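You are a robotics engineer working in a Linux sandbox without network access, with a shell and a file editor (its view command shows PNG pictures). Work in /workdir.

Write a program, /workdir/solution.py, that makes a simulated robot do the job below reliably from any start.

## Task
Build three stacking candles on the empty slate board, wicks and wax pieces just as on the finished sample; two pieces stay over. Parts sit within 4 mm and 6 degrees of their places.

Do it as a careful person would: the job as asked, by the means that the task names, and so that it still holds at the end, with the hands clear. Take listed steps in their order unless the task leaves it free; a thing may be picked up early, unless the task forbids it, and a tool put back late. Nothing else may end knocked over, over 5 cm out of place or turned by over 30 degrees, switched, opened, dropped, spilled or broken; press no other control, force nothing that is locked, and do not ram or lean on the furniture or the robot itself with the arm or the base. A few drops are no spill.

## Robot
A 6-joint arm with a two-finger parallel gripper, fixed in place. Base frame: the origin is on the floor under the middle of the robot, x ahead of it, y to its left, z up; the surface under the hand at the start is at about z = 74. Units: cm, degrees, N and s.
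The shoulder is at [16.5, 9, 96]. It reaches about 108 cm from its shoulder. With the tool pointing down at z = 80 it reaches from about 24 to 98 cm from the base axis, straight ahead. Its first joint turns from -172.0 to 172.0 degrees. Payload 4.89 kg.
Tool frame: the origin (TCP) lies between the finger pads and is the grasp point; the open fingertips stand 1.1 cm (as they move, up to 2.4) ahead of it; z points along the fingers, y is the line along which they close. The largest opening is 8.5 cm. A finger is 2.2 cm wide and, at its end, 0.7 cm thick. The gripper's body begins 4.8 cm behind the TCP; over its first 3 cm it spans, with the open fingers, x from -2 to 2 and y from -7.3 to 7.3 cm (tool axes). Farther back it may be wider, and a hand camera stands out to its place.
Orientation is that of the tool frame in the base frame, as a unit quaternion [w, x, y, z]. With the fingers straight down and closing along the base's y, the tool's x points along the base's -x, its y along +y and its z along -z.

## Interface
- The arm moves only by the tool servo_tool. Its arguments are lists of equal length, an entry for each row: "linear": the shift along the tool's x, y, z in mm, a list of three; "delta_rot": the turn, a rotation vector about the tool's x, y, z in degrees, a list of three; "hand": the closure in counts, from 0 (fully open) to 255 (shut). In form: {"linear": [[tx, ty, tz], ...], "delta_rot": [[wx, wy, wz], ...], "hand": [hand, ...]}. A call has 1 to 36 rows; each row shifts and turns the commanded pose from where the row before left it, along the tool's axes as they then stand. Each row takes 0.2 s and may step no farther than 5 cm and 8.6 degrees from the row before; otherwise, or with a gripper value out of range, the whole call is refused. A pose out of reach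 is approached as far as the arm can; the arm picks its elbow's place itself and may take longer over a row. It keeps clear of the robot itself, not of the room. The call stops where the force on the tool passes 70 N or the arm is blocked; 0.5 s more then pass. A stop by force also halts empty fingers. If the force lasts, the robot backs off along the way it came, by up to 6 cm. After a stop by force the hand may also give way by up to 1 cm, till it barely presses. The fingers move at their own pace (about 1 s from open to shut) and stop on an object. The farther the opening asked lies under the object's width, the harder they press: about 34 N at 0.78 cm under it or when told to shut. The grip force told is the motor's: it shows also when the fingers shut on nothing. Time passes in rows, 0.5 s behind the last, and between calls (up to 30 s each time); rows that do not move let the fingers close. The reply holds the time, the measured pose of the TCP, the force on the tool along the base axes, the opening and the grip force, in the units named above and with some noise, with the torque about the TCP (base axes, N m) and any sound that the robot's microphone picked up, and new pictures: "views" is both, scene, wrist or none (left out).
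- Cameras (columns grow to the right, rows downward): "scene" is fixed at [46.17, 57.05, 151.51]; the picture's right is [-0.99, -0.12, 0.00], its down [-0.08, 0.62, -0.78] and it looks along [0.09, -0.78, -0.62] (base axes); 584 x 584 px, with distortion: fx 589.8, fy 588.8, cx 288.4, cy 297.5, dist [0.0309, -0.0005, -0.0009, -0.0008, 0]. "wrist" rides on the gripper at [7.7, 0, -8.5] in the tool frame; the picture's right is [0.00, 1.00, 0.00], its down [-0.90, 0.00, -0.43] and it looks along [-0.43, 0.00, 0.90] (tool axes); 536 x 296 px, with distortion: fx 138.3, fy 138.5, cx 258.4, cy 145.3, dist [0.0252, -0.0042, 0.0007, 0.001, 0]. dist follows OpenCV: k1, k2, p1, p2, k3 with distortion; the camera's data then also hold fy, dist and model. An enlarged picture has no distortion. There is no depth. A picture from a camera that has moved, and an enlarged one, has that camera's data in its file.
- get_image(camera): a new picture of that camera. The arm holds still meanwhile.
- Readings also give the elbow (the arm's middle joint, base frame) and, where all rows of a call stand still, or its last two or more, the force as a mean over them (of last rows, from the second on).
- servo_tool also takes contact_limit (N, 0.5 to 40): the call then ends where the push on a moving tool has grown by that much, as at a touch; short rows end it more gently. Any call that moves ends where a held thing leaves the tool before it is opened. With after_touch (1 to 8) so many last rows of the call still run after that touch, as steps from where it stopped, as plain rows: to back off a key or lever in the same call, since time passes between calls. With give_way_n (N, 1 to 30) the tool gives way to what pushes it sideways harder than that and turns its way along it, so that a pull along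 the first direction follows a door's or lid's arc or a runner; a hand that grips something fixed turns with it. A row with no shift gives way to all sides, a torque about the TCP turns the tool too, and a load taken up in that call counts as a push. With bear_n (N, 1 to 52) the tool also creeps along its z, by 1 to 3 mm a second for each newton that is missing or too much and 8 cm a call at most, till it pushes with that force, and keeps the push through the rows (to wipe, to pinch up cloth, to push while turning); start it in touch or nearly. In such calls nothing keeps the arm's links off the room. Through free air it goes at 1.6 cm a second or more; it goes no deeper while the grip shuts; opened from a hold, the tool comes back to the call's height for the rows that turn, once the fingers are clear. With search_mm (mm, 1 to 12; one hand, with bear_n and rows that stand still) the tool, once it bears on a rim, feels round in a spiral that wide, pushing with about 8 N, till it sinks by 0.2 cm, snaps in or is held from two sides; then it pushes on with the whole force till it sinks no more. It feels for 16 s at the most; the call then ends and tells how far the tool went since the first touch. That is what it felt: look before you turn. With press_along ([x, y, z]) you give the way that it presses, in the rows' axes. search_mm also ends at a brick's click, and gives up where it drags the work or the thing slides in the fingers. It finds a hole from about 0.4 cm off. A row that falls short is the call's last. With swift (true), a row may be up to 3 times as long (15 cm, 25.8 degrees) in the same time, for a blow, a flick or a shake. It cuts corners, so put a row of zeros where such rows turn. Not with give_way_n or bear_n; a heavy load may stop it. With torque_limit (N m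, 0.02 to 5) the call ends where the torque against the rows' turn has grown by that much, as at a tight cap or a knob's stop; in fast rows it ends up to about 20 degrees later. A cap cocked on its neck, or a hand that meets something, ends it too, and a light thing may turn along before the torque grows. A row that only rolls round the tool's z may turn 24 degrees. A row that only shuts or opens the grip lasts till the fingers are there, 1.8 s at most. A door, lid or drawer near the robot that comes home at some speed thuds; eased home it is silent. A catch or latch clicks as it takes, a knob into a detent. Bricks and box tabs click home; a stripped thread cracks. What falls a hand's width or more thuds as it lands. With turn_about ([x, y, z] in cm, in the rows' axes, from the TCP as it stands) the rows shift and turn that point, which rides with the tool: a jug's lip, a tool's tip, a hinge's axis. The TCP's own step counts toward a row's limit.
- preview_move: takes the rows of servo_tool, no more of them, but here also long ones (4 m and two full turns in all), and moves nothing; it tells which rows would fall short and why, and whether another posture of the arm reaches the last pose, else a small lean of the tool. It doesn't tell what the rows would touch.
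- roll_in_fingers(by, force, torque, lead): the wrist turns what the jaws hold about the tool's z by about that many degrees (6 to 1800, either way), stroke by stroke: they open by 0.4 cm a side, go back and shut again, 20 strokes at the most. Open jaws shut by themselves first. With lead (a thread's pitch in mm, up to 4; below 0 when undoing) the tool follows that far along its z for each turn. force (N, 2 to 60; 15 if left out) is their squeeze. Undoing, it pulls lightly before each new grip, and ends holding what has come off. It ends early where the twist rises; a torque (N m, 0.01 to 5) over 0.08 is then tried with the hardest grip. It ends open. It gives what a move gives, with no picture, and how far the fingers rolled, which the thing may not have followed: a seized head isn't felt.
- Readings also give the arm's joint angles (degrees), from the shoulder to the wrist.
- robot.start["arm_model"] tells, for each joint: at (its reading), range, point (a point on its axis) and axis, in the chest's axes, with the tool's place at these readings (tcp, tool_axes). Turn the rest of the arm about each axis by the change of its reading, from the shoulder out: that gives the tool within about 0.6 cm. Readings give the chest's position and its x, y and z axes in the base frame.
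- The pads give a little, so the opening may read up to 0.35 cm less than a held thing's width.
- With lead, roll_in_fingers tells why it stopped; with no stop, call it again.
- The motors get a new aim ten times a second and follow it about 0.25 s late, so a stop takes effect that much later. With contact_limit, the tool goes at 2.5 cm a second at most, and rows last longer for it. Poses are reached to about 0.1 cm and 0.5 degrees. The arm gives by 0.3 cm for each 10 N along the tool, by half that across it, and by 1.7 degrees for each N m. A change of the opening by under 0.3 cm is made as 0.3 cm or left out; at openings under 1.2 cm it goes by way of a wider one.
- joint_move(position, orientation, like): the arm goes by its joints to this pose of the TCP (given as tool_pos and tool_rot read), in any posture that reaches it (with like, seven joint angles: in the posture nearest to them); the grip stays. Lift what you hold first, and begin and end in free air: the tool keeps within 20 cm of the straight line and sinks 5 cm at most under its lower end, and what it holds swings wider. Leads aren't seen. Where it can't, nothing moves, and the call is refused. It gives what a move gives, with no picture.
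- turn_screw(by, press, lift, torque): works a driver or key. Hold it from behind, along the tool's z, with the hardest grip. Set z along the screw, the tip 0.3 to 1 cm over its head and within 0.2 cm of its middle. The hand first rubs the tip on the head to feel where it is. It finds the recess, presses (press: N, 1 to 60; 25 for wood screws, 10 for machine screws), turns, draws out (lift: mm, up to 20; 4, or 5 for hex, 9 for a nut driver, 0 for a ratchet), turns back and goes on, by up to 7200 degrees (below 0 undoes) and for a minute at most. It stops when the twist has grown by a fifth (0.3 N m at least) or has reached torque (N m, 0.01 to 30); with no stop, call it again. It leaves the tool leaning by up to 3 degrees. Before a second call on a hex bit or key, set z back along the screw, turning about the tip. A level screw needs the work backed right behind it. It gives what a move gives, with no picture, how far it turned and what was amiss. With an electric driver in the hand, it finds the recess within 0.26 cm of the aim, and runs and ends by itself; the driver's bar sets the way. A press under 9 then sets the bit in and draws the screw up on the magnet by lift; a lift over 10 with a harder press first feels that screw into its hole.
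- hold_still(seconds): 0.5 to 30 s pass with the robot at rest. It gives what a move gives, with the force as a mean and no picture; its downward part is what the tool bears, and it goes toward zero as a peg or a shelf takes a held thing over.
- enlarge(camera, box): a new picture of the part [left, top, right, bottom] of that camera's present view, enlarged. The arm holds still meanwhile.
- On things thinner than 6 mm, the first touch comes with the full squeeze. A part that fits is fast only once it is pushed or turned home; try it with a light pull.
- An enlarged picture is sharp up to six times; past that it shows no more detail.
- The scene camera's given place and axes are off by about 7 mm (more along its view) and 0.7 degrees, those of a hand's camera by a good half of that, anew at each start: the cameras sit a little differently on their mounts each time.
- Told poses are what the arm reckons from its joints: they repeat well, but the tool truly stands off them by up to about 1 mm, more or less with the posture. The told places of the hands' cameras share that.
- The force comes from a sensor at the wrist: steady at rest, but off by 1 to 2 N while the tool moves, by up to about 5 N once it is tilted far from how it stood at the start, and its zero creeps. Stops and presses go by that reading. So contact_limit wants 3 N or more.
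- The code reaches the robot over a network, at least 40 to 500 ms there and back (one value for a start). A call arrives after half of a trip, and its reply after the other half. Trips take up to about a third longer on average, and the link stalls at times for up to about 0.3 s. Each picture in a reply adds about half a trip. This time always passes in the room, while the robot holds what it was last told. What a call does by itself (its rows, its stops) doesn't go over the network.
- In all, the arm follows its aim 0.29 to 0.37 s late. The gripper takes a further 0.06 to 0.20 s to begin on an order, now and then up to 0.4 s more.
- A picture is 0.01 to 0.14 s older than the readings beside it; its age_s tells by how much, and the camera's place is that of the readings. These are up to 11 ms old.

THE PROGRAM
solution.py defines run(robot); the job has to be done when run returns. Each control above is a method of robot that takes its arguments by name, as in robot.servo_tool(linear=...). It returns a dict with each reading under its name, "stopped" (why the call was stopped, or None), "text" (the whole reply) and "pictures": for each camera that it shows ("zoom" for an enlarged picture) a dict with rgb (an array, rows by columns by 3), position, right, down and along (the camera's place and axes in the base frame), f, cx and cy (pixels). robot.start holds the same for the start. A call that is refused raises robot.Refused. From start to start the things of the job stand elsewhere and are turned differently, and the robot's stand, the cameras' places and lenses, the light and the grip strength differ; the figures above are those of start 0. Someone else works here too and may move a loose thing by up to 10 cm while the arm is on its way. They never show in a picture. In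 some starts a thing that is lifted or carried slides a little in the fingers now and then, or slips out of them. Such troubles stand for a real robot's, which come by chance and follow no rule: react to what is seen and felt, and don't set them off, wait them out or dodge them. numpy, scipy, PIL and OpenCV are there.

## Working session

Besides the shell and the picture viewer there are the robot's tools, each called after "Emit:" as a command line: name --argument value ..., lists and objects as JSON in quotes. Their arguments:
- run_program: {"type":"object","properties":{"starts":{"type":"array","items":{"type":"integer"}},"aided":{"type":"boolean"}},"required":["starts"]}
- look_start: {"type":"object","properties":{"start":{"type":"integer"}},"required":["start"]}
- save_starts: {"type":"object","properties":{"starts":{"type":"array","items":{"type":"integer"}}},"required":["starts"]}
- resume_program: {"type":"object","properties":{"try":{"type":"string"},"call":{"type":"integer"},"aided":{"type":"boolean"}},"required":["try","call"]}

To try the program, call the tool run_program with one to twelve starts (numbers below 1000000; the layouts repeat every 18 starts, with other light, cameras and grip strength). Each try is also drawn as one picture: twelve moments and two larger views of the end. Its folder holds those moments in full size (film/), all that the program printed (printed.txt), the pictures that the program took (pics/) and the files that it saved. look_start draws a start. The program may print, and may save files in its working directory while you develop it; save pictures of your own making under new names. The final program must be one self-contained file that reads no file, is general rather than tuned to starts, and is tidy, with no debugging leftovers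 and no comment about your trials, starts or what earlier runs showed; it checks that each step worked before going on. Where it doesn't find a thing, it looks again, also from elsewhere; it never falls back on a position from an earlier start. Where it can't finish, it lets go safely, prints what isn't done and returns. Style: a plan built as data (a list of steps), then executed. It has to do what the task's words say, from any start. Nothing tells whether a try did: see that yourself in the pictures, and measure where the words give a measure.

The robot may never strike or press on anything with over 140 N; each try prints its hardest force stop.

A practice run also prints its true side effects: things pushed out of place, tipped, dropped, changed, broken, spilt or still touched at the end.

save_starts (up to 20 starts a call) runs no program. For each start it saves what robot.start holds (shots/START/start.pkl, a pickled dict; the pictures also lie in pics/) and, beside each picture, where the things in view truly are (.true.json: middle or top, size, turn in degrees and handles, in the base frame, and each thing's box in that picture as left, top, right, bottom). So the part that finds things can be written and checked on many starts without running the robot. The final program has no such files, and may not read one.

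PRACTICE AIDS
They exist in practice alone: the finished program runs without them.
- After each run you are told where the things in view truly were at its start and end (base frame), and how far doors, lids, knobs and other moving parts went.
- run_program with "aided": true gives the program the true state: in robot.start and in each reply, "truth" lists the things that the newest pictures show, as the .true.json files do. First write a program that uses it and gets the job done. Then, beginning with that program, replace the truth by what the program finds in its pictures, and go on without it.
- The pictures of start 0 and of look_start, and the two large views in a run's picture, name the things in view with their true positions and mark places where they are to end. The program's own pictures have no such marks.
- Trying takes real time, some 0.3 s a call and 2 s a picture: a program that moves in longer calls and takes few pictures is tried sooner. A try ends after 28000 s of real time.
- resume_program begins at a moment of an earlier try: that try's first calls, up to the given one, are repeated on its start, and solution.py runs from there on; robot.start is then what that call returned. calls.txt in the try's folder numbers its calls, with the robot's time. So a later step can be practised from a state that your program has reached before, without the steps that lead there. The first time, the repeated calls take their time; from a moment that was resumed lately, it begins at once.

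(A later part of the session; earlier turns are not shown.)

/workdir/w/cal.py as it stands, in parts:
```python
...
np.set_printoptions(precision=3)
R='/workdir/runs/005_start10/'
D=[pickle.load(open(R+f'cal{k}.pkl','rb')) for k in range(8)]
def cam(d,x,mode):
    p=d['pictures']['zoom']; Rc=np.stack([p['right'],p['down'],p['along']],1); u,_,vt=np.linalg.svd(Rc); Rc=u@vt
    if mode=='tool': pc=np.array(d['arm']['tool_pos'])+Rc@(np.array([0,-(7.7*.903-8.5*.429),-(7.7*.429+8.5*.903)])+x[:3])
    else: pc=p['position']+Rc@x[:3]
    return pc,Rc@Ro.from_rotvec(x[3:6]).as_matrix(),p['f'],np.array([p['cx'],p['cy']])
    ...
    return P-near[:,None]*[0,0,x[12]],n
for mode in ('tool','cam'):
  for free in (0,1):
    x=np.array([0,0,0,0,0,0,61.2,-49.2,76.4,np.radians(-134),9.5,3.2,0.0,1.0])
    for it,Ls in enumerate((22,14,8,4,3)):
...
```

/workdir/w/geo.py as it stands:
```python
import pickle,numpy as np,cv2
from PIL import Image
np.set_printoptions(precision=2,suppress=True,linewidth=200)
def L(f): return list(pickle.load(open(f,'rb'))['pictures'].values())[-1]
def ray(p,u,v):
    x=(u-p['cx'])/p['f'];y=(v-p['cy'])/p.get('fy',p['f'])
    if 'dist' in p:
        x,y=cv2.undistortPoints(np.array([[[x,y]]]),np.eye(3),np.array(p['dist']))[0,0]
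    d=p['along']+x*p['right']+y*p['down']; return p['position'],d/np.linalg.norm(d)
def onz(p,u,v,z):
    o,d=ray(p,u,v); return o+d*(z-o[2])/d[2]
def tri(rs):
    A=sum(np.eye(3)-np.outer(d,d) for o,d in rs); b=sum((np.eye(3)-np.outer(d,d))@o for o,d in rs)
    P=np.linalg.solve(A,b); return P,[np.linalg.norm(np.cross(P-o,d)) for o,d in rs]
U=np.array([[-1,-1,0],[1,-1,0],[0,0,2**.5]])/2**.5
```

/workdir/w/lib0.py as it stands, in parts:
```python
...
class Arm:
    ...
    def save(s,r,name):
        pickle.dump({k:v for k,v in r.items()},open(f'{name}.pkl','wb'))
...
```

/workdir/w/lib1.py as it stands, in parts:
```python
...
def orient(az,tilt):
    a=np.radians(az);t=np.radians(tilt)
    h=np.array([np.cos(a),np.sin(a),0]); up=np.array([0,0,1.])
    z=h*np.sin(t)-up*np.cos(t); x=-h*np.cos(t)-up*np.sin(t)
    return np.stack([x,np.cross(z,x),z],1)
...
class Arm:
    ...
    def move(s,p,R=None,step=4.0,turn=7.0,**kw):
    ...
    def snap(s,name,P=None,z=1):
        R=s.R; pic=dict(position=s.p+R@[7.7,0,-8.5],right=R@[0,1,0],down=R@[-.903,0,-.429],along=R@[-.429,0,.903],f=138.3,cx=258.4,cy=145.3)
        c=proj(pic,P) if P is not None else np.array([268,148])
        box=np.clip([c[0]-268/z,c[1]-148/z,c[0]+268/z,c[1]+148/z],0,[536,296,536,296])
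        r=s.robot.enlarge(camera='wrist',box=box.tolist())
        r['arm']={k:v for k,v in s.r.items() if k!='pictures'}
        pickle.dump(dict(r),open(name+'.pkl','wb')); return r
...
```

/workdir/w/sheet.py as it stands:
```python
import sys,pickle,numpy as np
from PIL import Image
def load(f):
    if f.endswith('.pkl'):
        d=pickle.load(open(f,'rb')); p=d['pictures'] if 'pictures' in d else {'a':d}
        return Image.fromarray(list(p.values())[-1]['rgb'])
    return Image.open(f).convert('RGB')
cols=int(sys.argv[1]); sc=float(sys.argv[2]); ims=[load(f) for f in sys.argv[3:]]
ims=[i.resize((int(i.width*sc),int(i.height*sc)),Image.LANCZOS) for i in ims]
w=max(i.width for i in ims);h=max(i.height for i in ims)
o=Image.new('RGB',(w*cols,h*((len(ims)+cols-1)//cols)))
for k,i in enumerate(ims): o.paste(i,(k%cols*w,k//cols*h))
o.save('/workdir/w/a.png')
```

```bash
cd /workdir/runs/006_start10; cut -c1-200 printed.txt | sed -e "s/\['mean force'\]//" | sed -n '9,62p'; python3 ../../w/sheet.py 3 1 rack0.pkl w_pre.pkl w_at.pkl w_lift.pkl w_over.pkl w_in.pkl w_free.pkl tip0.pkl pink_pre.pkl pink_grip.pkl pink_over.pkl pink_seat.pkl crea_pre.pkl crea_at.pkl crea_over.pkl
```

```text
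move [ 59.13 -47.05  90.4 ] err [-0.02  0.02 -0.05] [-0.04  0.2  -0.05] F [0.2, 0.0, -0.2] w 8.53 26.6 
move [ 52.69 -40.77  90.4 ] err [-0.04 -0.01 -0.12] [-0.21  0.18  0.08] F [0.4, -0.4, -0.9] w 8.53 29.7 
move [ 62.02 -28.8   91.2 ] err [-0.06  0.06 -0.05] [-0.21  0.18  0.08] F [0.2, 0.0, -1.2] w 8.53 31.7 
move [ 69.   -21.64  91.2 ] err [-0.06  0.03 -0.06] [-0.07  0.24  0.04] F [0.2, 0.1, -1.4] w 8.53 33.9 
grip 2.5 2.52 0.1 [0.2, 0.5, -1.1] 36.0
move [ 70.67 -30.25  85.14] err [-0.04 -0.05 -0.02] [-0.07  0.12  0.19] F [0.2, 0.4, -1.4] w 2.52 37.8 
move [ 73.53 -33.04  81.14] err [-0.13  0.03 -0.06] [-0.21  0.18  0.08] F [0.5, 0.2, -1.2] w 2.52 41.5 
grip 0 0.6 21.2 [0.3, 0.1, -1.3] 43.5
move [ 73.53 -33.04  85.64] err [-0.07 -0.02 -0.  ] [-0.21  0.18  0.08] F [0.5, -0.3, -1.3] w 0.6 46.0 
move [ 69.23 -28.85  87.14] err [-0.05  0.02  0.01] [-0.21  0.18  0.08] F [0.4, -0.1, -1.3] w 0.6 47.9 
move [ 50.49 -51.9   85.74] err [-0.13 -0.01 -0.1 ] [-0.07  0.24  0.04] F [0.6, 0.3, -1.4] w 0.6 50.7 
move [ 54.07 -55.39  83.34] err [-0.12  0.02 -0.07] [-0.21  0.18  0.08] F [0.2, 0.2, -1.2] w 0.6 52.3 
STOP stopped in row 5: the force on the tool changed by as much as was asked; the commanded pose now lies on the row's line, as far along as the tool got
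move [ 54.07 -55.39  80.74] err [-0.02 -0.04  1.86] [-0.04 -0.04  0.07] F [0.6, -0.9, 0.0] w 0.6 54.4 ['stopped in row 5']
clock: 54.4
tool_pos: [54.05, -55.43, 82.6]
tool_rot: [0.279, 0.36, 0.883, -0.113]
ft_force: [0.6, -0.9, 0.0]
ft_torque: [0.02, -0.07, 0.04]
width: 0.6
grasp_force: 21.5
joint angles: [-63.3, 39.4, 0.0, 105.3, 178.3, 79.1, -15.6]
elbow: [18.8, -23.8, 128.8]
joints allow a turn about the tool's z of: [190.0, -160.0]
chest position: [0.0, -0.01, 96.0]
chest axes: [[1.0, 0.0, 0.0], [0.0, 1.0, 0.0], [0.0, 0.0, 1.0]]
stopped in row 5: the force on the tool changed by as much as was asked; the commanded pose now lies on the row's line, as far along as the tool got
move [ 54.05 -55.43  82.65] err [-0.01  0.02 -0.01] [-0.06  0.14  0.02] F [1.3, -0.3, -0.9] w 0.6 56.1 
grip 2.5 2.48 0.0 [-0.2, 0.3, -1.3] 57.3
move [ 51.19 -52.64  85.65] err [-0.1   0.1  -0.02] [-0.06  0.14  0.02] F [0.2, 0.4, -1.2] w 2.48 58.9 
[{'name': 'short wooden wick', 'centre': [77.6, -37.2, 81.9], 'size': [0.6, 0.6, 14.1], 'yaw': -135.0, 'tilt': 2, 'foot_top_z': [74.8, 88.9]}, {'name': 'long wooden wick', 'centre': [81.1, -40.2, 84.7
grip 8.5 8.53 0.0 [0.5, 0.0, -1.1] 61.2
move [ 50.42 -57.42  94.4 ] err [-0.07  0.06  0.06] [-0.06  0.14  0.02] F [0.4, 0.4, -1.3] w 8.53 63.0 
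move [ 56.01 -51.69  94.4 ] err [-0.04  0.04  0.06] [-0.06  0.14  0.02] F [0.3, -0.3, -1.4] w 8.53 64.9 
{'name': 'medium wooden wick', 'centre': [54.8, -56.2, 83.3], 'size': [0.6, 0.6, 16.7], 'yaw': -136.0, 'tilt': 2, 'foot_top_z': [74.9, 91.6]}
move [ 47.42 -43.31  94.4 ] err [-0.05  0.07  0.02] [0. 0. 0.] F [0.2, -0.7, -0.9] w 8.53 67.4 
move [ 59.35 -24.2   90.9 ] err [-0.12  0.09  0.07] [0.   0.06 0.06] F [-0.3, -0.5, -0.7] w 8.53 69.8 
grip 6.4 6.45 0.1 [-0.1, -0.3, -1.3] 71.2
move [ 61.02 -25.83  83.85] err [-0.05  0.13  0.06] [0.   0.06 0.06] F [-0.6, -0.4, -0.7] w 6.45 72.8 
move [ 61.02 -25.83  76.85] err [-0.02  0.13  0.11] [0.   0.06 0.06] F [0.2, 0.1, -0.9] w 6.45 77.1 
grip 3.8000000000000003 3.85 0.1 [0.2, -0.5, -0.9] 78.8
move [ 61.02 -25.83  84.85] err [-0.07  0.08  0.08] [0.   0.06 0.06] F [-0.1, 0.0, -2.0] w 3.85 80.7 
move [ 45.93 -47.66  97.69] err [-0.12  0.11  0.08] [0.   0.06 0.06] F [0.2, 0.2, -1.3] w 3.85 83.8 
move [ 54.51 -56.04  97.69] err [-0.03  0.11  0.1 ] [0.   0.06 0.06] F [0.7, 0.5, -1.3] w 3.85 85.6 
move [ 54.51 -56.04  91.69] err [0.01 0.08 0.02] [0.   0.06 0.06] F [0.4, 0.2, -0.3] w 3.85 91.1 
move [ 54.17 -55.48  78.95] err [-0.09  0.08  0.08] [0.   0.06 0.06] F [0.1, 0.3, -0.8] w 3.85 97.7 
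move [ 54.17 -55.48  79.  ] err [-0.09  0.07  0.04] [0.   0.06 0.06] F [0.3, 0.5, -1.2] w 3.85 99.7 
grip 5.6000000000000005 5.65 0.0 [0.7, 0.5, -1.5] 101.1
move [ 50.59 -51.99  82.  ] err [-0.01  0.06  0.1 ] [-0.04 -0.04  0.07] F [0.3, 0.2, -1.0] w 5.65 102.8 
move [ 47.01 -48.5   92.  ] err [0.03 0.01 0.11] [-0.04 -0.04  0.07] F [0.2, 0.4, -1.5] w 5.65 104.9 
{'name': 'medium wooden wick', 'centre': [54.8, -56.2, 83.3], 'size': [0.6, 0.6, 16.7], 'yaw': -136.0, 'tilt': 2, 'foot_top_z': [74.9, 91.6]}
move [ 38.42 -40.12  92.  ] err [ 0.01 -0.    0.18] [0.   0.06 0.06] F [0.4, -0.3, -1.8] w 5.65 107.2 
move [ 74.45 -11.    90.65] err [-0.01  0.03  0.18] [ 0.06  0.22 -0.1 ] F [-0.3, 0.2, -0.6] w 5.65 110.8 
grip 5.4 5.33 0.1 [-0.3, 0.1, -0.8] 112.4
```

View /workdir/w/a.png

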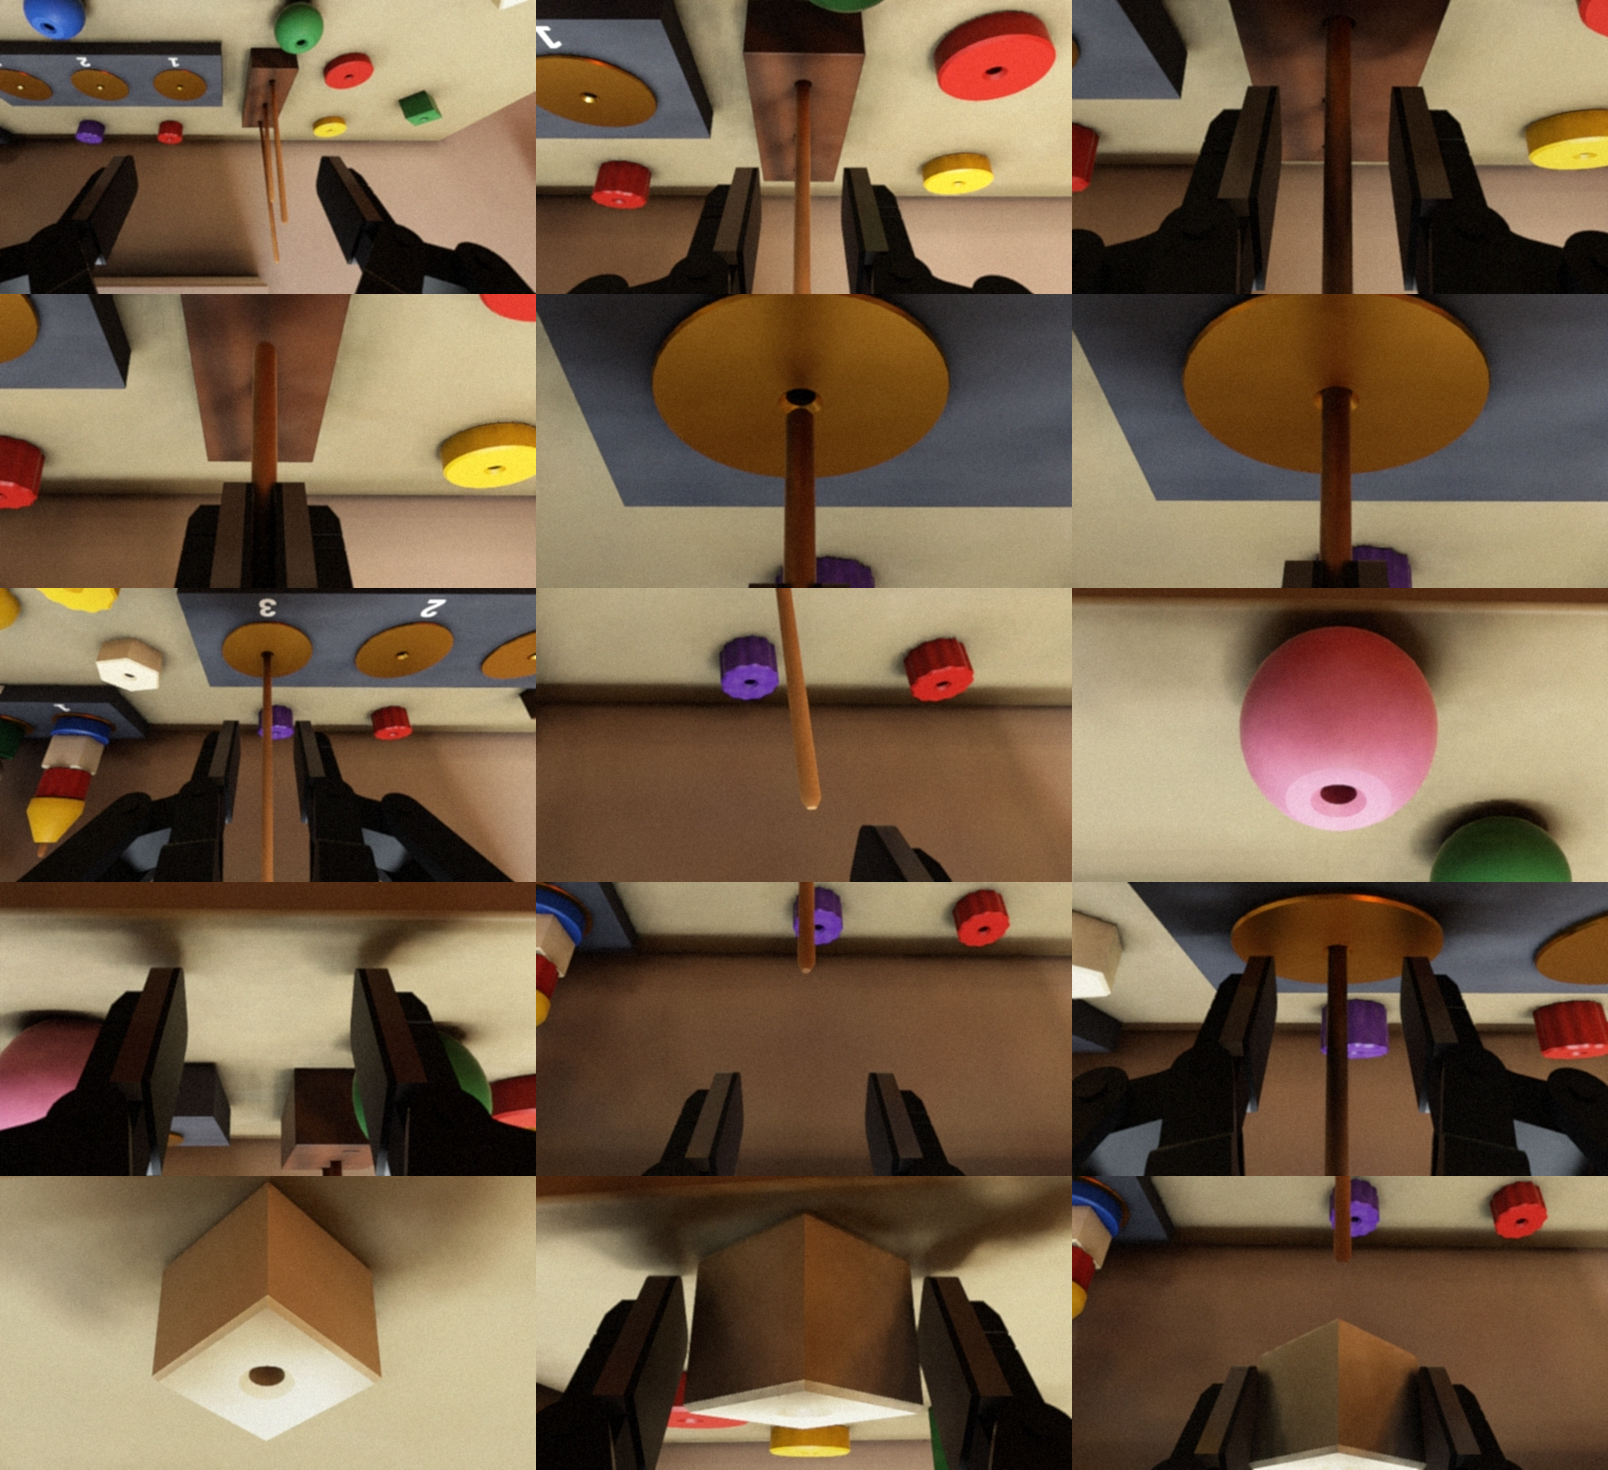

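```bash
cd /workdir; cat > w/e4.py <<'E'
def run(robot):
    A=Arm(robot); st=robot.start
    U=np.array([[-1,-1,0],[1,-1,0],[0,0,2**.5]])/2**.5
    b=np.array([61.28,-49.15,76.4]); u,v=U[0],U[1]
    A.move(A.p,orient(-45,0))
    k=0
    for az_,tilt,h in ((-45,0,12),(-45,35,12),(-80,30,20),(-110,10,22),(-10,30,12),(20,10,14),(-45,-15,14)):
        if k==0: A.move(b-v*3+Z*30,orient(-45,0))
        A.move(b-v*3+[0,0,h],orient(az_,tilt)); A.snap(f'cal{k}',b,2.2); k+=1
    P={'drum':[43.2,-58.5],'cone':[39.3,-66.9],'ball':[35.9,-74.6],'disc':[26,-80.8],'hex':(u*11.6+v*82.2)[:2],'rcone':(u*30+v*67.3)[:2]}
    for n,p in P.items():
        p=np.array([p[0],p[1],76.])
        dv=1 if n in('hex','ball') else 5
        A.move(p+Z*8+v*dv,orient(-45,0)); A.snap(n+'_top',p,6)
        A.move(p+Z*4.5-v*4,orient(-45,35)); A.snap(n+'_side',p,6)
        A.move(p+Z*9-v*4,orient(-45,20))
    s=u*31.5+v*93.3+Z*76.4
    for i in (-1,0,1):
        A.move(s+u*9.5*i-v*14+Z*8,orient(-45,35)); A.snap(f'sam{i+1}',s+u*9.5*i+Z*8,2.2)
        for j,h in enumerate((3,8.5,14)): A.snap(f'sam{i+1}_{j}',s+u*9.5*i+Z*h,5)
    A.move(b-v*14+Z*12)
    p=np.array([76.6,-13.1,76]); A.move(p-v*8+Z*12); A.move(p+Z*8+v*5,orient(-45,0)); A.snap('cube_top',p,6)
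    A.move(p+Z*4.5-v*4,orient(-45,35)); A.snap('cube_side',p,6)
    w=np.array([77.5,-37.1,77.4])
    for i,(d,az) in enumerate(((-12,-75),(10,-20))):
        A.move(w-v*12+u*d+Z*12,orient(az,25)); A.snap(f'rack{i}',w+Z*8,2); A.snap(f'rackz{i}',w,4)
E
cat w/lib1.py w/e4.py > solution.py
```

```text
(no output)
```

Emit:
run_program --starts '[10]'

```text
start 10: the program ran to its end; ended at 96 s after 73 calls; force stops 0; side effects: none; picture: runs/007_start10/film.png
truly, at the start (base frame, cm): slate candle board middle [61.2, -49.2, 75.2], turned -134.0 degrees; short wooden wick middle [77.5, -37.1, 81.9], turned -136.0 degrees; blue wax disc middle [26.0, -80.8, 74.8], turned -132.0 degrees; cream wax cube middle [76.6, -13.1, 75.7], turned 37.0 degrees; red ribbed wax drum middle [75.7, -55.9, 75.4], turned 148.0 degrees; yellow wax cone middle [39.3, -66.9, 75.8], turned 35.0 degrees; long wooden wick middle [81.1, -40.2, 84.7], turned -136.0 degrees; green wax cube middle [95.6, -23.0, 75.7], turned -127.0 degrees; cream wax ball middle [35.9, -74.6, 75.9], turned -9.0 degrees; yellow ribbed wax drum middle [43.2, -58.5, 75.4], turned 77.0 degrees; blue wax cube middle [88.6, -6.3, 75.7], turned 113.0 degrees; pink wax ball middle [61.5, -26.3, 75.9], turned -179.0 degrees; medium wooden wick middle [74.1, -33.6, 83.2], turned -136.0 degrees; purple ribbed wax drum middle [66.0, -65.6, 75.4], turned 164.0 degrees; yellow wax disc middle [94.3, -35.7, 74.8], turned 161.0 degrees; green wax ball middle [70.2, -27.7, 75.9], turned -138.0 degrees
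truly, at the end (base frame, cm): slate candle board middle [61.2, -49.2, 75.2], turned -134.0 degrees; short wooden wick middle [77.5, -37.1, 81.9], turned -136.0 degrees; blue wax disc middle [26.0, -80.8, 74.8], turned -132.0 degrees; cream wax cube middle [76.6, -13.1, 75.7], turned 37.0 degrees; red ribbed wax drum middle [75.7, -55.9, 75.4], turned 148.0 degrees; yellow wax cone middle [39.3, -66.9, 75.8], turned 35.0 degrees; long wooden wick middle [81.1, -40.2, 84.7], turned -136.0 degrees; green wax cube middle [95.6, -23.0, 75.7], turned -127.0 degrees; cream wax ball middle [35.9, -74.6, 75.9], turned -9.0 degrees; yellow ribbed wax drum middle [43.2, -58.5, 75.4], turned 77.0 degrees; blue wax cube middle [88.6, -6.3, 75.7], turned 113.0 degrees; pink wax ball middle [61.5, -26.3, 75.9], turned -179.0 degrees; medium wooden wick middle [74.1, -33.6, 83.2], turned -136.0 degrees; purple ribbed wax drum middle [66.0, -65.6, 75.4], turned 164.0 degrees; yellow wax disc middle [94.3, -35.7, 74.8], turned 161.0 degrees; green wax ball middle [70.2, -27.7, 75.9], turned -138.0 degrees
 8.53 40.6 ['mean force']
move [ 36.61 -75.31  84.  ] err [-0.03  0.12 -0.18] [0.04 0.11 0.03] F [0.4, 0.7, -0.1] w 8.53 42.4 ['mean force']
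move [ 33.07 -71.77  80.5 ] err [-0.04  0.1  -0.1 ] [0.18 0.31 0.18] F [-0.1, -0.5, -0.7] w 8.53 44.9 ['mean force']
move [ 33.07 -71.77  85.  ] err [-0.04  0.1  -0.13] [ 0.06 -0.09  0.15] F [0.0, 0.0, -1.0] w 8.53 47.0 ['mean force']
move [ 29.54 -84.34  84.  ] err [-0.05  0.1  -0.17] [-0.02  0.26  0.03] F [0.3, 0.3, -0.7] w 8.53 49.0 ['mean force']
move [ 23.17 -77.97  80.5 ] err [ 0.01  0.1  -0.13] [0.17 0.43 0.02] F [0.0, -0.2, -1.3] w 8.53 51.6 ['mean force']
move [ 23.17 -77.97  85.  ] err [-0.04  0.15 -0.15] [0.02 0.07 0.26] F [0.2, -0.3, -1.5] w 8.53 53.7 ['mean force']
move [ 50.63 -67.03  84.  ] err [ 0.01  0.09 -0.14] [-0.11  0.04  0.03] F [0.1, 0.4, -0.8] w 8.53 56.5 ['mean force']
move [ 47.09 -63.5   80.5 ] err [-0.    0.03 -0.12] [-0.28  0.12  0.21] F [0.3, 0.1, -0.6] w 8.53 59.0 ['mean force']
move [ 47.09 -63.5   85.  ] err [-0.05  0.03 -0.14] [-0.19 -0.11  0.19] F [-0.2, 0.2, -0.7] w 8.53 61.1 ['mean force']
move [ 29.91 -72.34  84.  ] err [-0.07  0.09 -0.15] [-0.21  0.09  0.03] F [0.6, 0.3, -1.1] w 8.53 63.3 ['mean force']
move [ 23.55 -65.97  80.5 ] err [-0.04  0.1  -0.14] [0.1  0.2  0.09] F [-0.3, -0.1, -0.8] w 8.53 65.8 ['mean force']
move [ 23.55 -65.97  85.  ] err [ 0.01  0.09 -0.15] [ 0.21 -0.03  0.12] F [0.5, -0.3, -1.3] w 8.53 67.9 ['mean force']
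move [ 40.52 -71.63  84.4 ] err [-0.1   0.09 -0.16] [-0.28  0.12  0.21] F [0.3, 0.1, -1.2] w 8.53 70.1 ['mean force']
move [ 33.8  -78.35  84.4 ] err [-0.03  0.08 -0.17] [-0.28  0.12  0.21] F [0.5, 0.3, -1.0] w 8.53 73.2 ['mean force']
move [ 27.08 -85.06  84.4 ] err [-0.09  0.07 -0.22] [-0.01  0.15  0.23] F [0.3, -0.2, -0.5] w 8.53 76.2 ['mean force']
move [ 51.38 -39.25  88.4 ] err [-0.15  0.09 -0.07] [-0.08  0.04  0.15] F [0.4, 0.0, -1.3] w 8.53 81.5 ['mean force']
move [70.94 -7.44 88.  ] err [-0.11  0.03 -0.05] [-0.04  0.02  0.29] F [-0.1, 0.4, -1.4] w 8.53 84.7 ['mean force']
move [ 80.14 -16.64  84.  ] err [-0.13  0.03 -0.07] [-0.32  0.13  0.18] F [-0.1, 0.7, -0.2] w 8.53 86.9 ['mean force']
move [ 73.77 -10.27  80.5 ] err [-0.07  0.06 -0.05] [-0.14  0.18  0.16] F [0.2, -0.2, -1.0] w 8.53 89.4 ['mean force']
move [ 77.5  -20.13  89.4 ] err [-0.09 -0.   -0.08] [-0.07  0.03  0.12] F [-0.5, 1.4, -0.4] w 8.53 91.9 ['mean force']
move [ 61.94 -35.69  89.4 ] err [-0.05  0.04 -0.08] [-0.2  -0.18  0.11] F [0.7, -0.1, -0.6] w 8.53 95.3 ['mean force']
```

```bash
cd /workdir/runs/007_start10; python3 ../../w/sheet.py 3 1 drum_top.pkl cone_top.pkl ball_top.pkl drum_side.pkl cone_side.pkl ball_side.pkl disc_side.pkl hex_top.pkl hex_side.pkl sam1.pkl sam2_0.pkl sam2_1.pkl sam1_1.pkl rack0.pkl rackz1.pkl
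```

```text
(no output)
```

View /workdir/w/a.png

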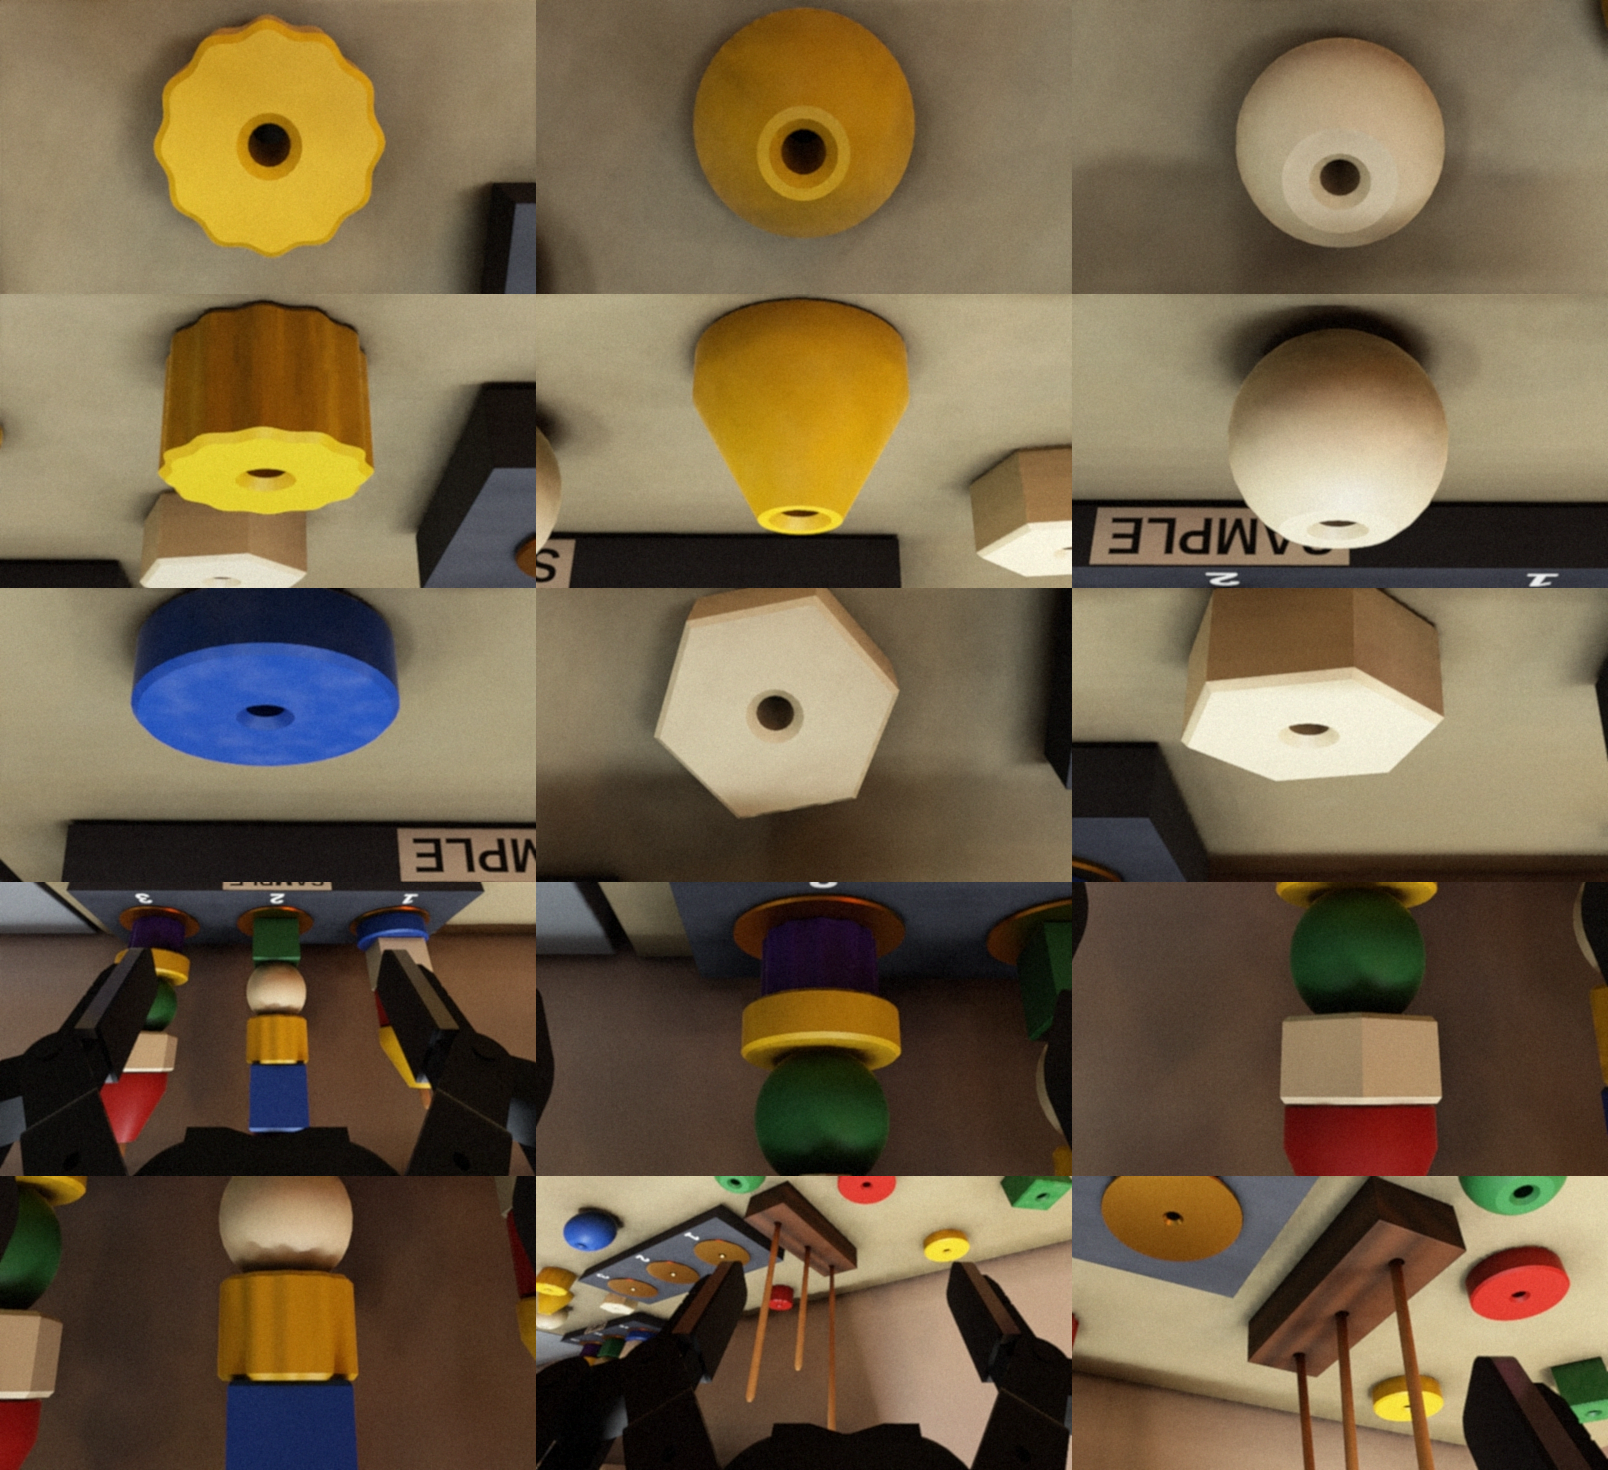

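```bash
mkdir -p /workdir/src; cd /workdir; cat > w/dims.py <<'E'
import pickle,numpy as np,cv2,sys
from scipy.spatial.transform import Rotation as Ro
from scipy.optimize import least_squares
from PIL import Image
np.set_printoptions(precision=3,suppress=True,linewidth=200)
R='/workdir/runs/007_start10/'
src=open('cal.py').read().split("for mode in")[0].replace('005_start10','007_start10').replace('range(8)','range(7)')
body=open('cal.py').read().split("for mode in ('tool','cam'):\n  for free in (0,1):\n")[1]
exec(src+"for mode in ('tool',):\n  for free in (1,):\n"+body)
mount=x.copy()
def C(n):
    d=pickle.load(open(R+n+'.pkl','rb')); c=cam(d,mount,'tool'); return (c[0],c[1],c[2]*mount[13],c[3]),d['pictures']['zoom']['rgb']
pickle.dump({n:C(n) for n in [a+b for a in ('drum','cone','ball','disc','hex','rcone','cube') for b in ('_top','_side')]+['rack0','rack1','rackz0','rackz1']+[f'cal{k}' for k in range(7)]+[f'sam{i}{j}' for i in range(3) for j in ('','_0','_1','_2')]},open('views10.pkl','wb'))
E
cd w; python3 dims.py
cat > dims2.py <<'E'
import pickle,numpy as np,cv2,sys
from scipy.optimize import least_squares
from PIL import Image
np.set_printoptions(precision=3,suppress=True,linewidth=200)
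V=pickle.load(open('views10.pkl','rb'))
def pr(c,P):
    q=(P-c[0])@c[1]; return c[3]+c[2]*q[...,:2]/q[...,2:]
def edges(img,uv,nn,L):
    g=cv2.GaussianBlur(img.astype('f4'),(0,0),1); s=np.arange(-L-1,L+1.1,.5); q=uv[:,None]+s[None,:,None]*nn[:,None]
    v=cv2.remap(g,q[...,0].astype('f4'),q[...,1].astype('f4'),cv2.INTER_LINEAR,borderValue=(np.nan,)*3)
    gr=np.linalg.norm(np.gradient(v,axis=1),axis=2); ok=np.isfinite(gr).all(1); gr=np.nan_to_num(gr); i=(gr*np.exp(-.5*(s/L)**2)).argmax(1).clip(1,len(s)-2); r=np.arange(len(i))
    off=.5*(gr[r,i-1]-gr[r,i+1])/(gr[r,i-1]-2*gr[r,i]+gr[r,i+1]-1e-6); ok&=(gr[r,i]>1.5)&(abs(off)<1.5)
    return ok,uv+(s[i]+.5*off)[:,None]*nn
def ring(x,r,z,n,amp=0):
    a=np.arange(96)/96*2*np.pi
    rr=r*np.cos(np.pi/n)/np.cos((a%(2*np.pi/n))-np.pi/n) if n in(4,6) else r-amp*(1-np.cos(12*a))/2
    return np.stack([x[0]+rr*np.cos(a+x[2]),x[1]+rr*np.sin(a+x[2]),0*a+74+z],1)
U=np.array([[-1,-1,0],[1,-1,0]])/2**.5
hx=U[0]*11.6+U[1]*82.2
M={ 'drum':([43.2,-58.5,np.radians(77),2.1,2.8,.15,.1],lambda x:[(x[3]-x[6],0,12,x[5]),(x[3],x[6],12,x[5]),(x[3],x[4]-x[6],12,x[5]),(x[3]-x[6],x[4],12,x[5])]),
 'cone':([39.3,-66.9,0,2.2,3.6,1.0,.8],lambda x:[(x[3]-.1,0,0),(x[3],.1,0),(x[3],x[5],0),(x[6],x[4],0)]),
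 'ball':([35.9,-74.6,0,2.2,3.8],lambda x:[(np.sqrt(x[3]**2-z*z),x[4]/2+z,0) for z in np.linspace(-1,1,25)*x[4]/2]),
 'disc':([26,-80.8,0,2.7,1.6,.1],lambda x:[(x[3]-x[5],0,0),(x[3],x[5],0),(x[3],x[4]-x[5],0),(x[3]-x[5],x[4],0)]),
 'hex':([hx[0],hx[1],np.radians(-45-20),2.6,2.2,.1],lambda x:[(x[3]-x[5],0,6),(x[3],x[5],6),(x[3],x[4]-x[5],6),(x[3]-x[5],x[4],6)]),
 'cube':([76.6,-13.1,np.radians(37),2.45,3.4,.1],lambda x:[(x[3]-x[5],0,4),(x[3],x[5],4),(x[3],x[4]-x[5],4),(x[3]-x[5],x[4],4)])}
out=[]
for n,(x,f) in M.items():
    x=np.array(x+[.4,.2],float)
    allp=lambda x:np.concatenate([ring(x,*r) for r in f(x)]+[ring(x,x[-2],x[4]-x[-1],0)])
    for L in (25,25,16,10,6,4,3,2):
        obs=[]
        for v in ('_top','_side'):
            c,img=V[n+v]; uv=pr(c,allp(x)); h=cv2.convexHull(uv[:-96].astype('f4'),returnPoints=False)[:,0]
            I=[];J=[];T=[]
            for a,b in zip(h,np.roll(h,-1)):
                k=int(np.linalg.norm(uv[a]-uv[b])/4)+1
                I+=[a]*k;J+=[b]*k;T+=list(np.arange(k)/k)
            if v=='_top' and L<=10:
                b0=len(uv)-96; I+=list(range(b0,b0+96)); J+=[b0+(k+1)%96 for k in range(96)]; T+=[0]*96
            if v=='_side' and L<=4:
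                b0=len(uv)-96; 
                P=allp(x)[b0:]; near=[k for k in range(96) if np.dot((P[k]-[x[0],x[1],0])[:2],(c[0]-P[k])[:2])<-.9*.4*np.linalg.norm((c[0]-P[k])[:2])]
                I+=[b0+k for k in near]; J+=[b0+(k+1)%96 for k in near]; T+=[0]*len(near)
            I,J,T=np.array(I),np.array(J),np.array(T)[:,None]; t=uv[J]-uv[I]; nn=np.stack([t[:,1],-t[:,0]],1)/np.linalg.norm(t,axis=1)[:,None]
            ok,m=edges(img,uv[I]*(1-T)+uv[J]*T,nn,L); obs.append((c,I[ok],J[ok],T[ok],nn[ok],m[ok]))
        x0=x.copy()
        def res(x):
            P=allp(x); return np.concatenate([((pr(c,P[I])*(1-T)+pr(c,P[J])*T-m)*nn).sum(1) for c,I,J,T,nn,m in obs]+[(x-x0)*np.r_[[1]*3,[3000 if L>10 else 20]*(len(x)-3)]])
        r=least_squares(res,x,loss='cauchy',f_scale=max(.7,L/6)); x=r.x
    print(n,x,np.degrees(x[2]),np.median(abs(r.fun)))
    row=[]
    for v in ('_top','_side'):
        c,img=V[n+v]; img=img.copy()
        for p in pr(c,allp(x) if n!='ball' else allp(x)[-192:]): cv2.circle(img,tuple(int(round(q)) for q in p),0,(255,0,255))
        row.append(img[:,110:430])
    out.append(np.vstack(row))
Image.fromarray(np.hstack(out)).save('a.png')
E
python3 dims2.py
```

```text
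tool 1 [  0.058  -0.004   0.156  -0.003   0.003  -0.004  61.305 -49.172  76.308  -2.345   9.551   3.198   0.005   1.004] [-0.155  0.198 -0.204] -134.36618808630178 0.15858663348323088 0.23045969797383997
drum [ 43.255 -58.422   1.323   2.096   2.821   0.384   0.078   0.387   0.172] 75.81809476338425 0.4413941791237783
cone [ 39.316 -66.815   0.137   2.208   3.699   1.147   0.796   0.386   0.221] 7.866008766643308 0.24310712607989615
ball [ 35.985 -74.537   0.479   2.214   3.897   0.386   0.234] 27.45560341714085 0.24689615114098773
disc [ 26.041 -80.778   0.021   2.706   1.583   0.072   0.387   0.154] 1.21777680358233 0.2504330333845569
hex [ 49.249 -66.356  -1.111   2.613   2.278   0.184   0.386   0.223] -63.662460957227104 0.14391103394200824
cube [ 76.688 -13.075   0.645   2.466   3.44    0.148   0.388   0.204] 36.96674953585943 0.20239656859048857
```

View /workdir/w/a.png

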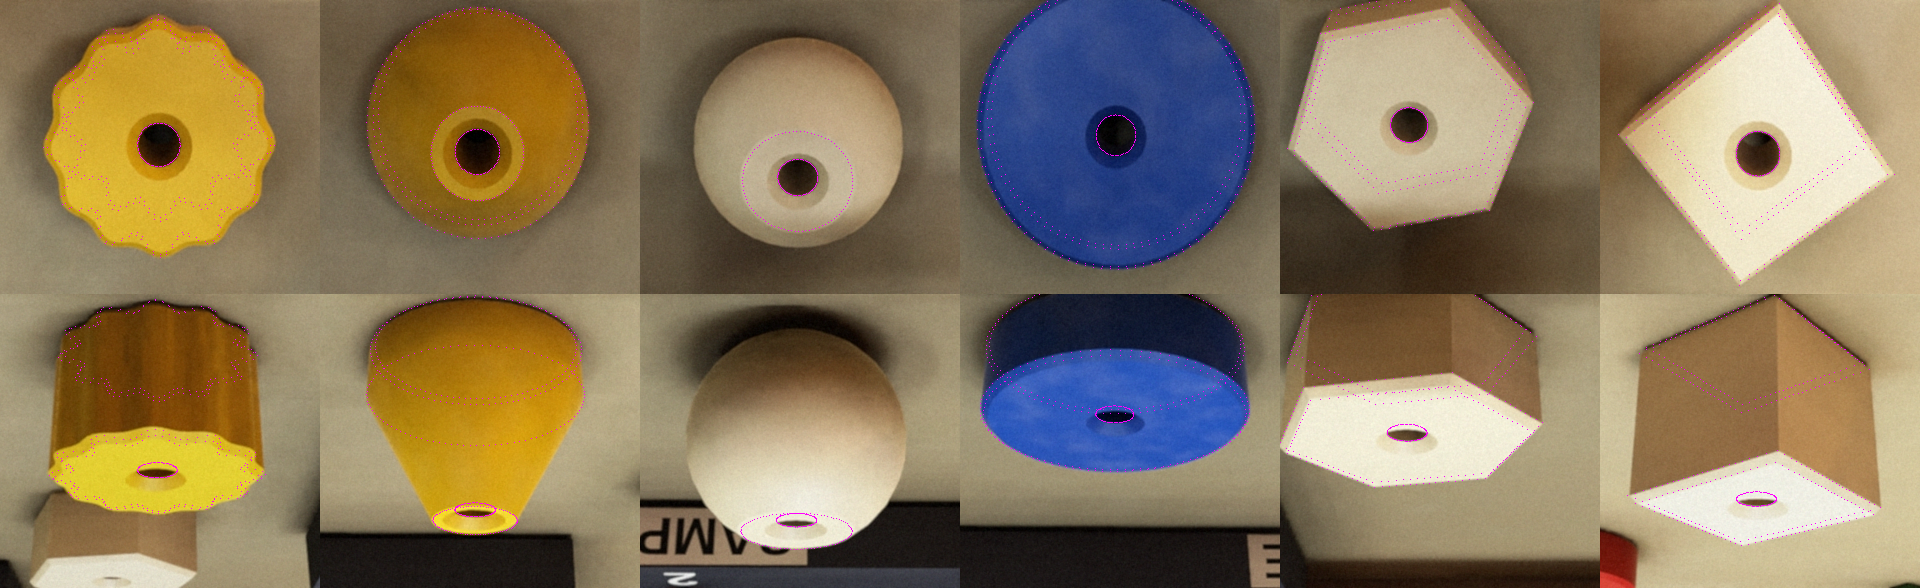

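```bash
cd /workdir/w; cat > t.py <<'E'
from geo import *
xx,yy=np.meshgrid(np.arange(-30,130.),np.arange(-130,40.))
out=[]
for s in range(18):
    d=pickle.load(open(f'/workdir/shots/{s}/start.pkl','rb'))
    row=[]
    for c in ('scene','wrist'):
        p=d['pictures'][c]; P=np.stack([xx,yy,0*xx+74],-1)-p['position']; z=np.maximum(P@p['along'],1e-3)
        im=cv2.GaussianBlur(p['rgb'].astype('f4'),(0,0),1)+4
        F=np.log(im[...,1])-.5*np.log(im[...,0])-.5*np.log(im[...,2])
        F2=np.log(im[...,1])-.68*np.log(im[...,0])-.32*np.log(im[...,2])
        g=cv2.remap(F2,(p['cx']+p['f']*(P@p['right'])/z).astype('f4'),(p['cy']+p['f']*(P@p['down'])/z).astype('f4'),cv2.INTER_LINEAR,borderValue=0)
        row.append(cv2.applyColorMap(np.clip(128+g*900,0,255).astype('u1'),cv2.COLORMAP_JET)[...,::-1])
    out.append(np.hstack(row))
Image.fromarray(np.vstack([np.hstack(out[i:i+5]+[out[0]*0]*(5-len(out[i:i+5]))) for i in range(0,18,5)])).save('a.png')
E
python3 t.py
```

```text
(no output)
```

View /workdir/w/a.png

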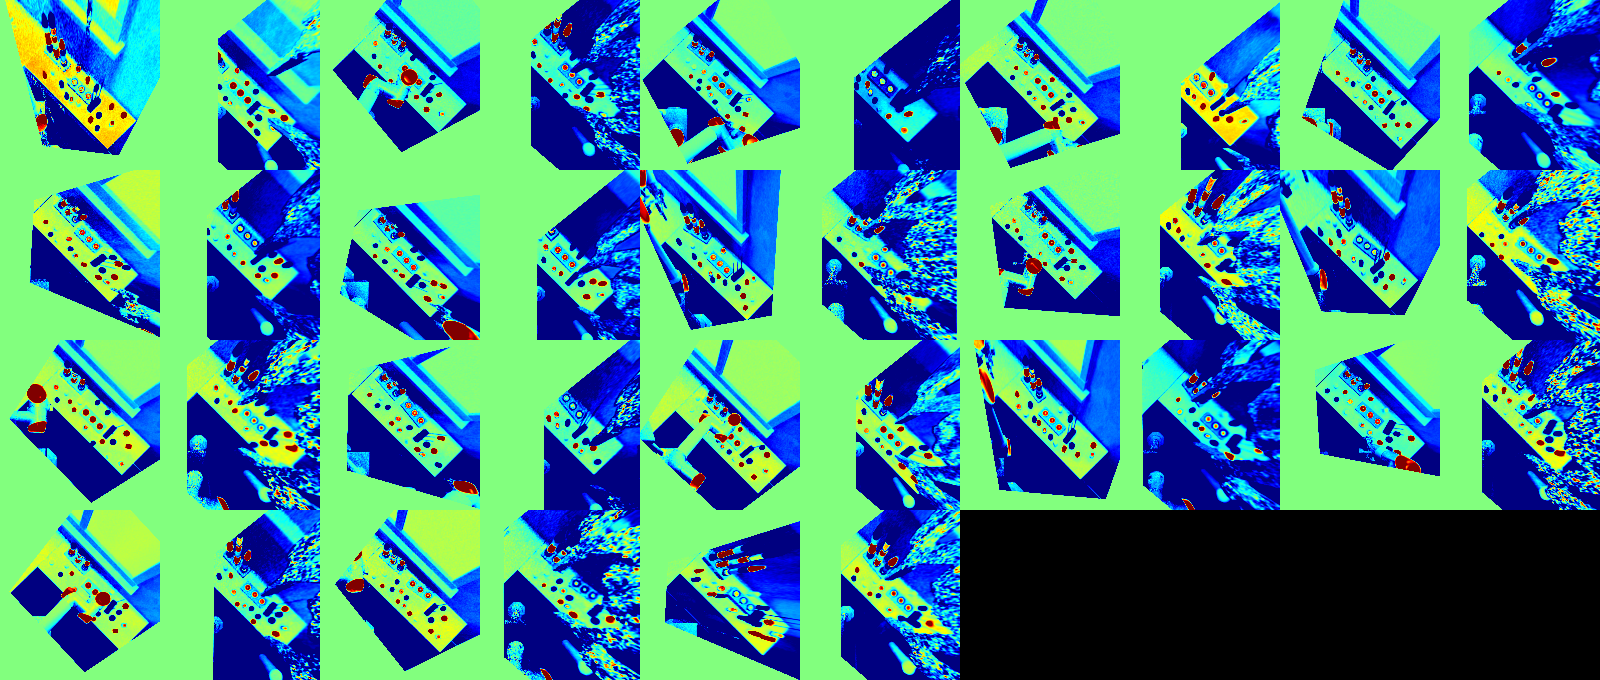

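Emit:
save_starts --starts '[118,219,320,421,522,623,724,825,926,1027,1128,1229,1330,1431,1532,1633,1734,1835,1936,2037]'

```text
shots/118: start.pkl, pics/000_scene.true.json, pics/000_wrist.true.json
shots/219: start.pkl, pics/000_scene.true.json, pics/000_wrist.true.json
shots/320: start.pkl, pics/000_scene.true.json, pics/000_wrist.true.json
shots/421: start.pkl, pics/000_scene.true.json, pics/000_wrist.true.json
shots/522: start.pkl, pics/000_scene.true.json, pics/000_wrist.true.json
shots/623: start.pkl, pics/000_scene.true.json, pics/000_wrist.true.json
shots/724: start.pkl, pics/000_scene.true.json, pics/000_wrist.true.json
shots/825: start.pkl, pics/000_scene.true.json, pics/000_wrist.true.json
shots/926: start.pkl, pics/000_scene.true.json, pics/000_wrist.true.json
shots/1027: start.pkl, pics/000_scene.true.json, pics/000_wrist.true.json
shots/1128: start.pkl, pics/000_scene.true.json, pics/000_wrist.true.json
shots/1229: start.pkl, pics/000_scene.true.json, pics/000_wrist.true.json
shots/1330: start.pkl, pics/000_scene.true.json, pics/000_wrist.true.json
shots/1431: start.pkl, pics/000_scene.true.json, pics/000_wrist.true.json
shots/1532: start.pkl, pics/000_scene.true.json, pics/000_wrist.true.json
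shots/1633: start.pkl, pics/000_scene.true.json, pics/000_wrist.true.json
shots/1734: start.pkl, pics/000_scene.true.json, pics/000_wrist.true.json
shots/1835: start.pkl, pics/000_scene.true.json, pics/000_wrist.true.json
shots/1936: start.pkl, pics/000_scene.true.json, pics/000_wrist.true.json
shots/2037: start.pkl, pics/000_scene.true.json, pics/000_wrist.true.json
```

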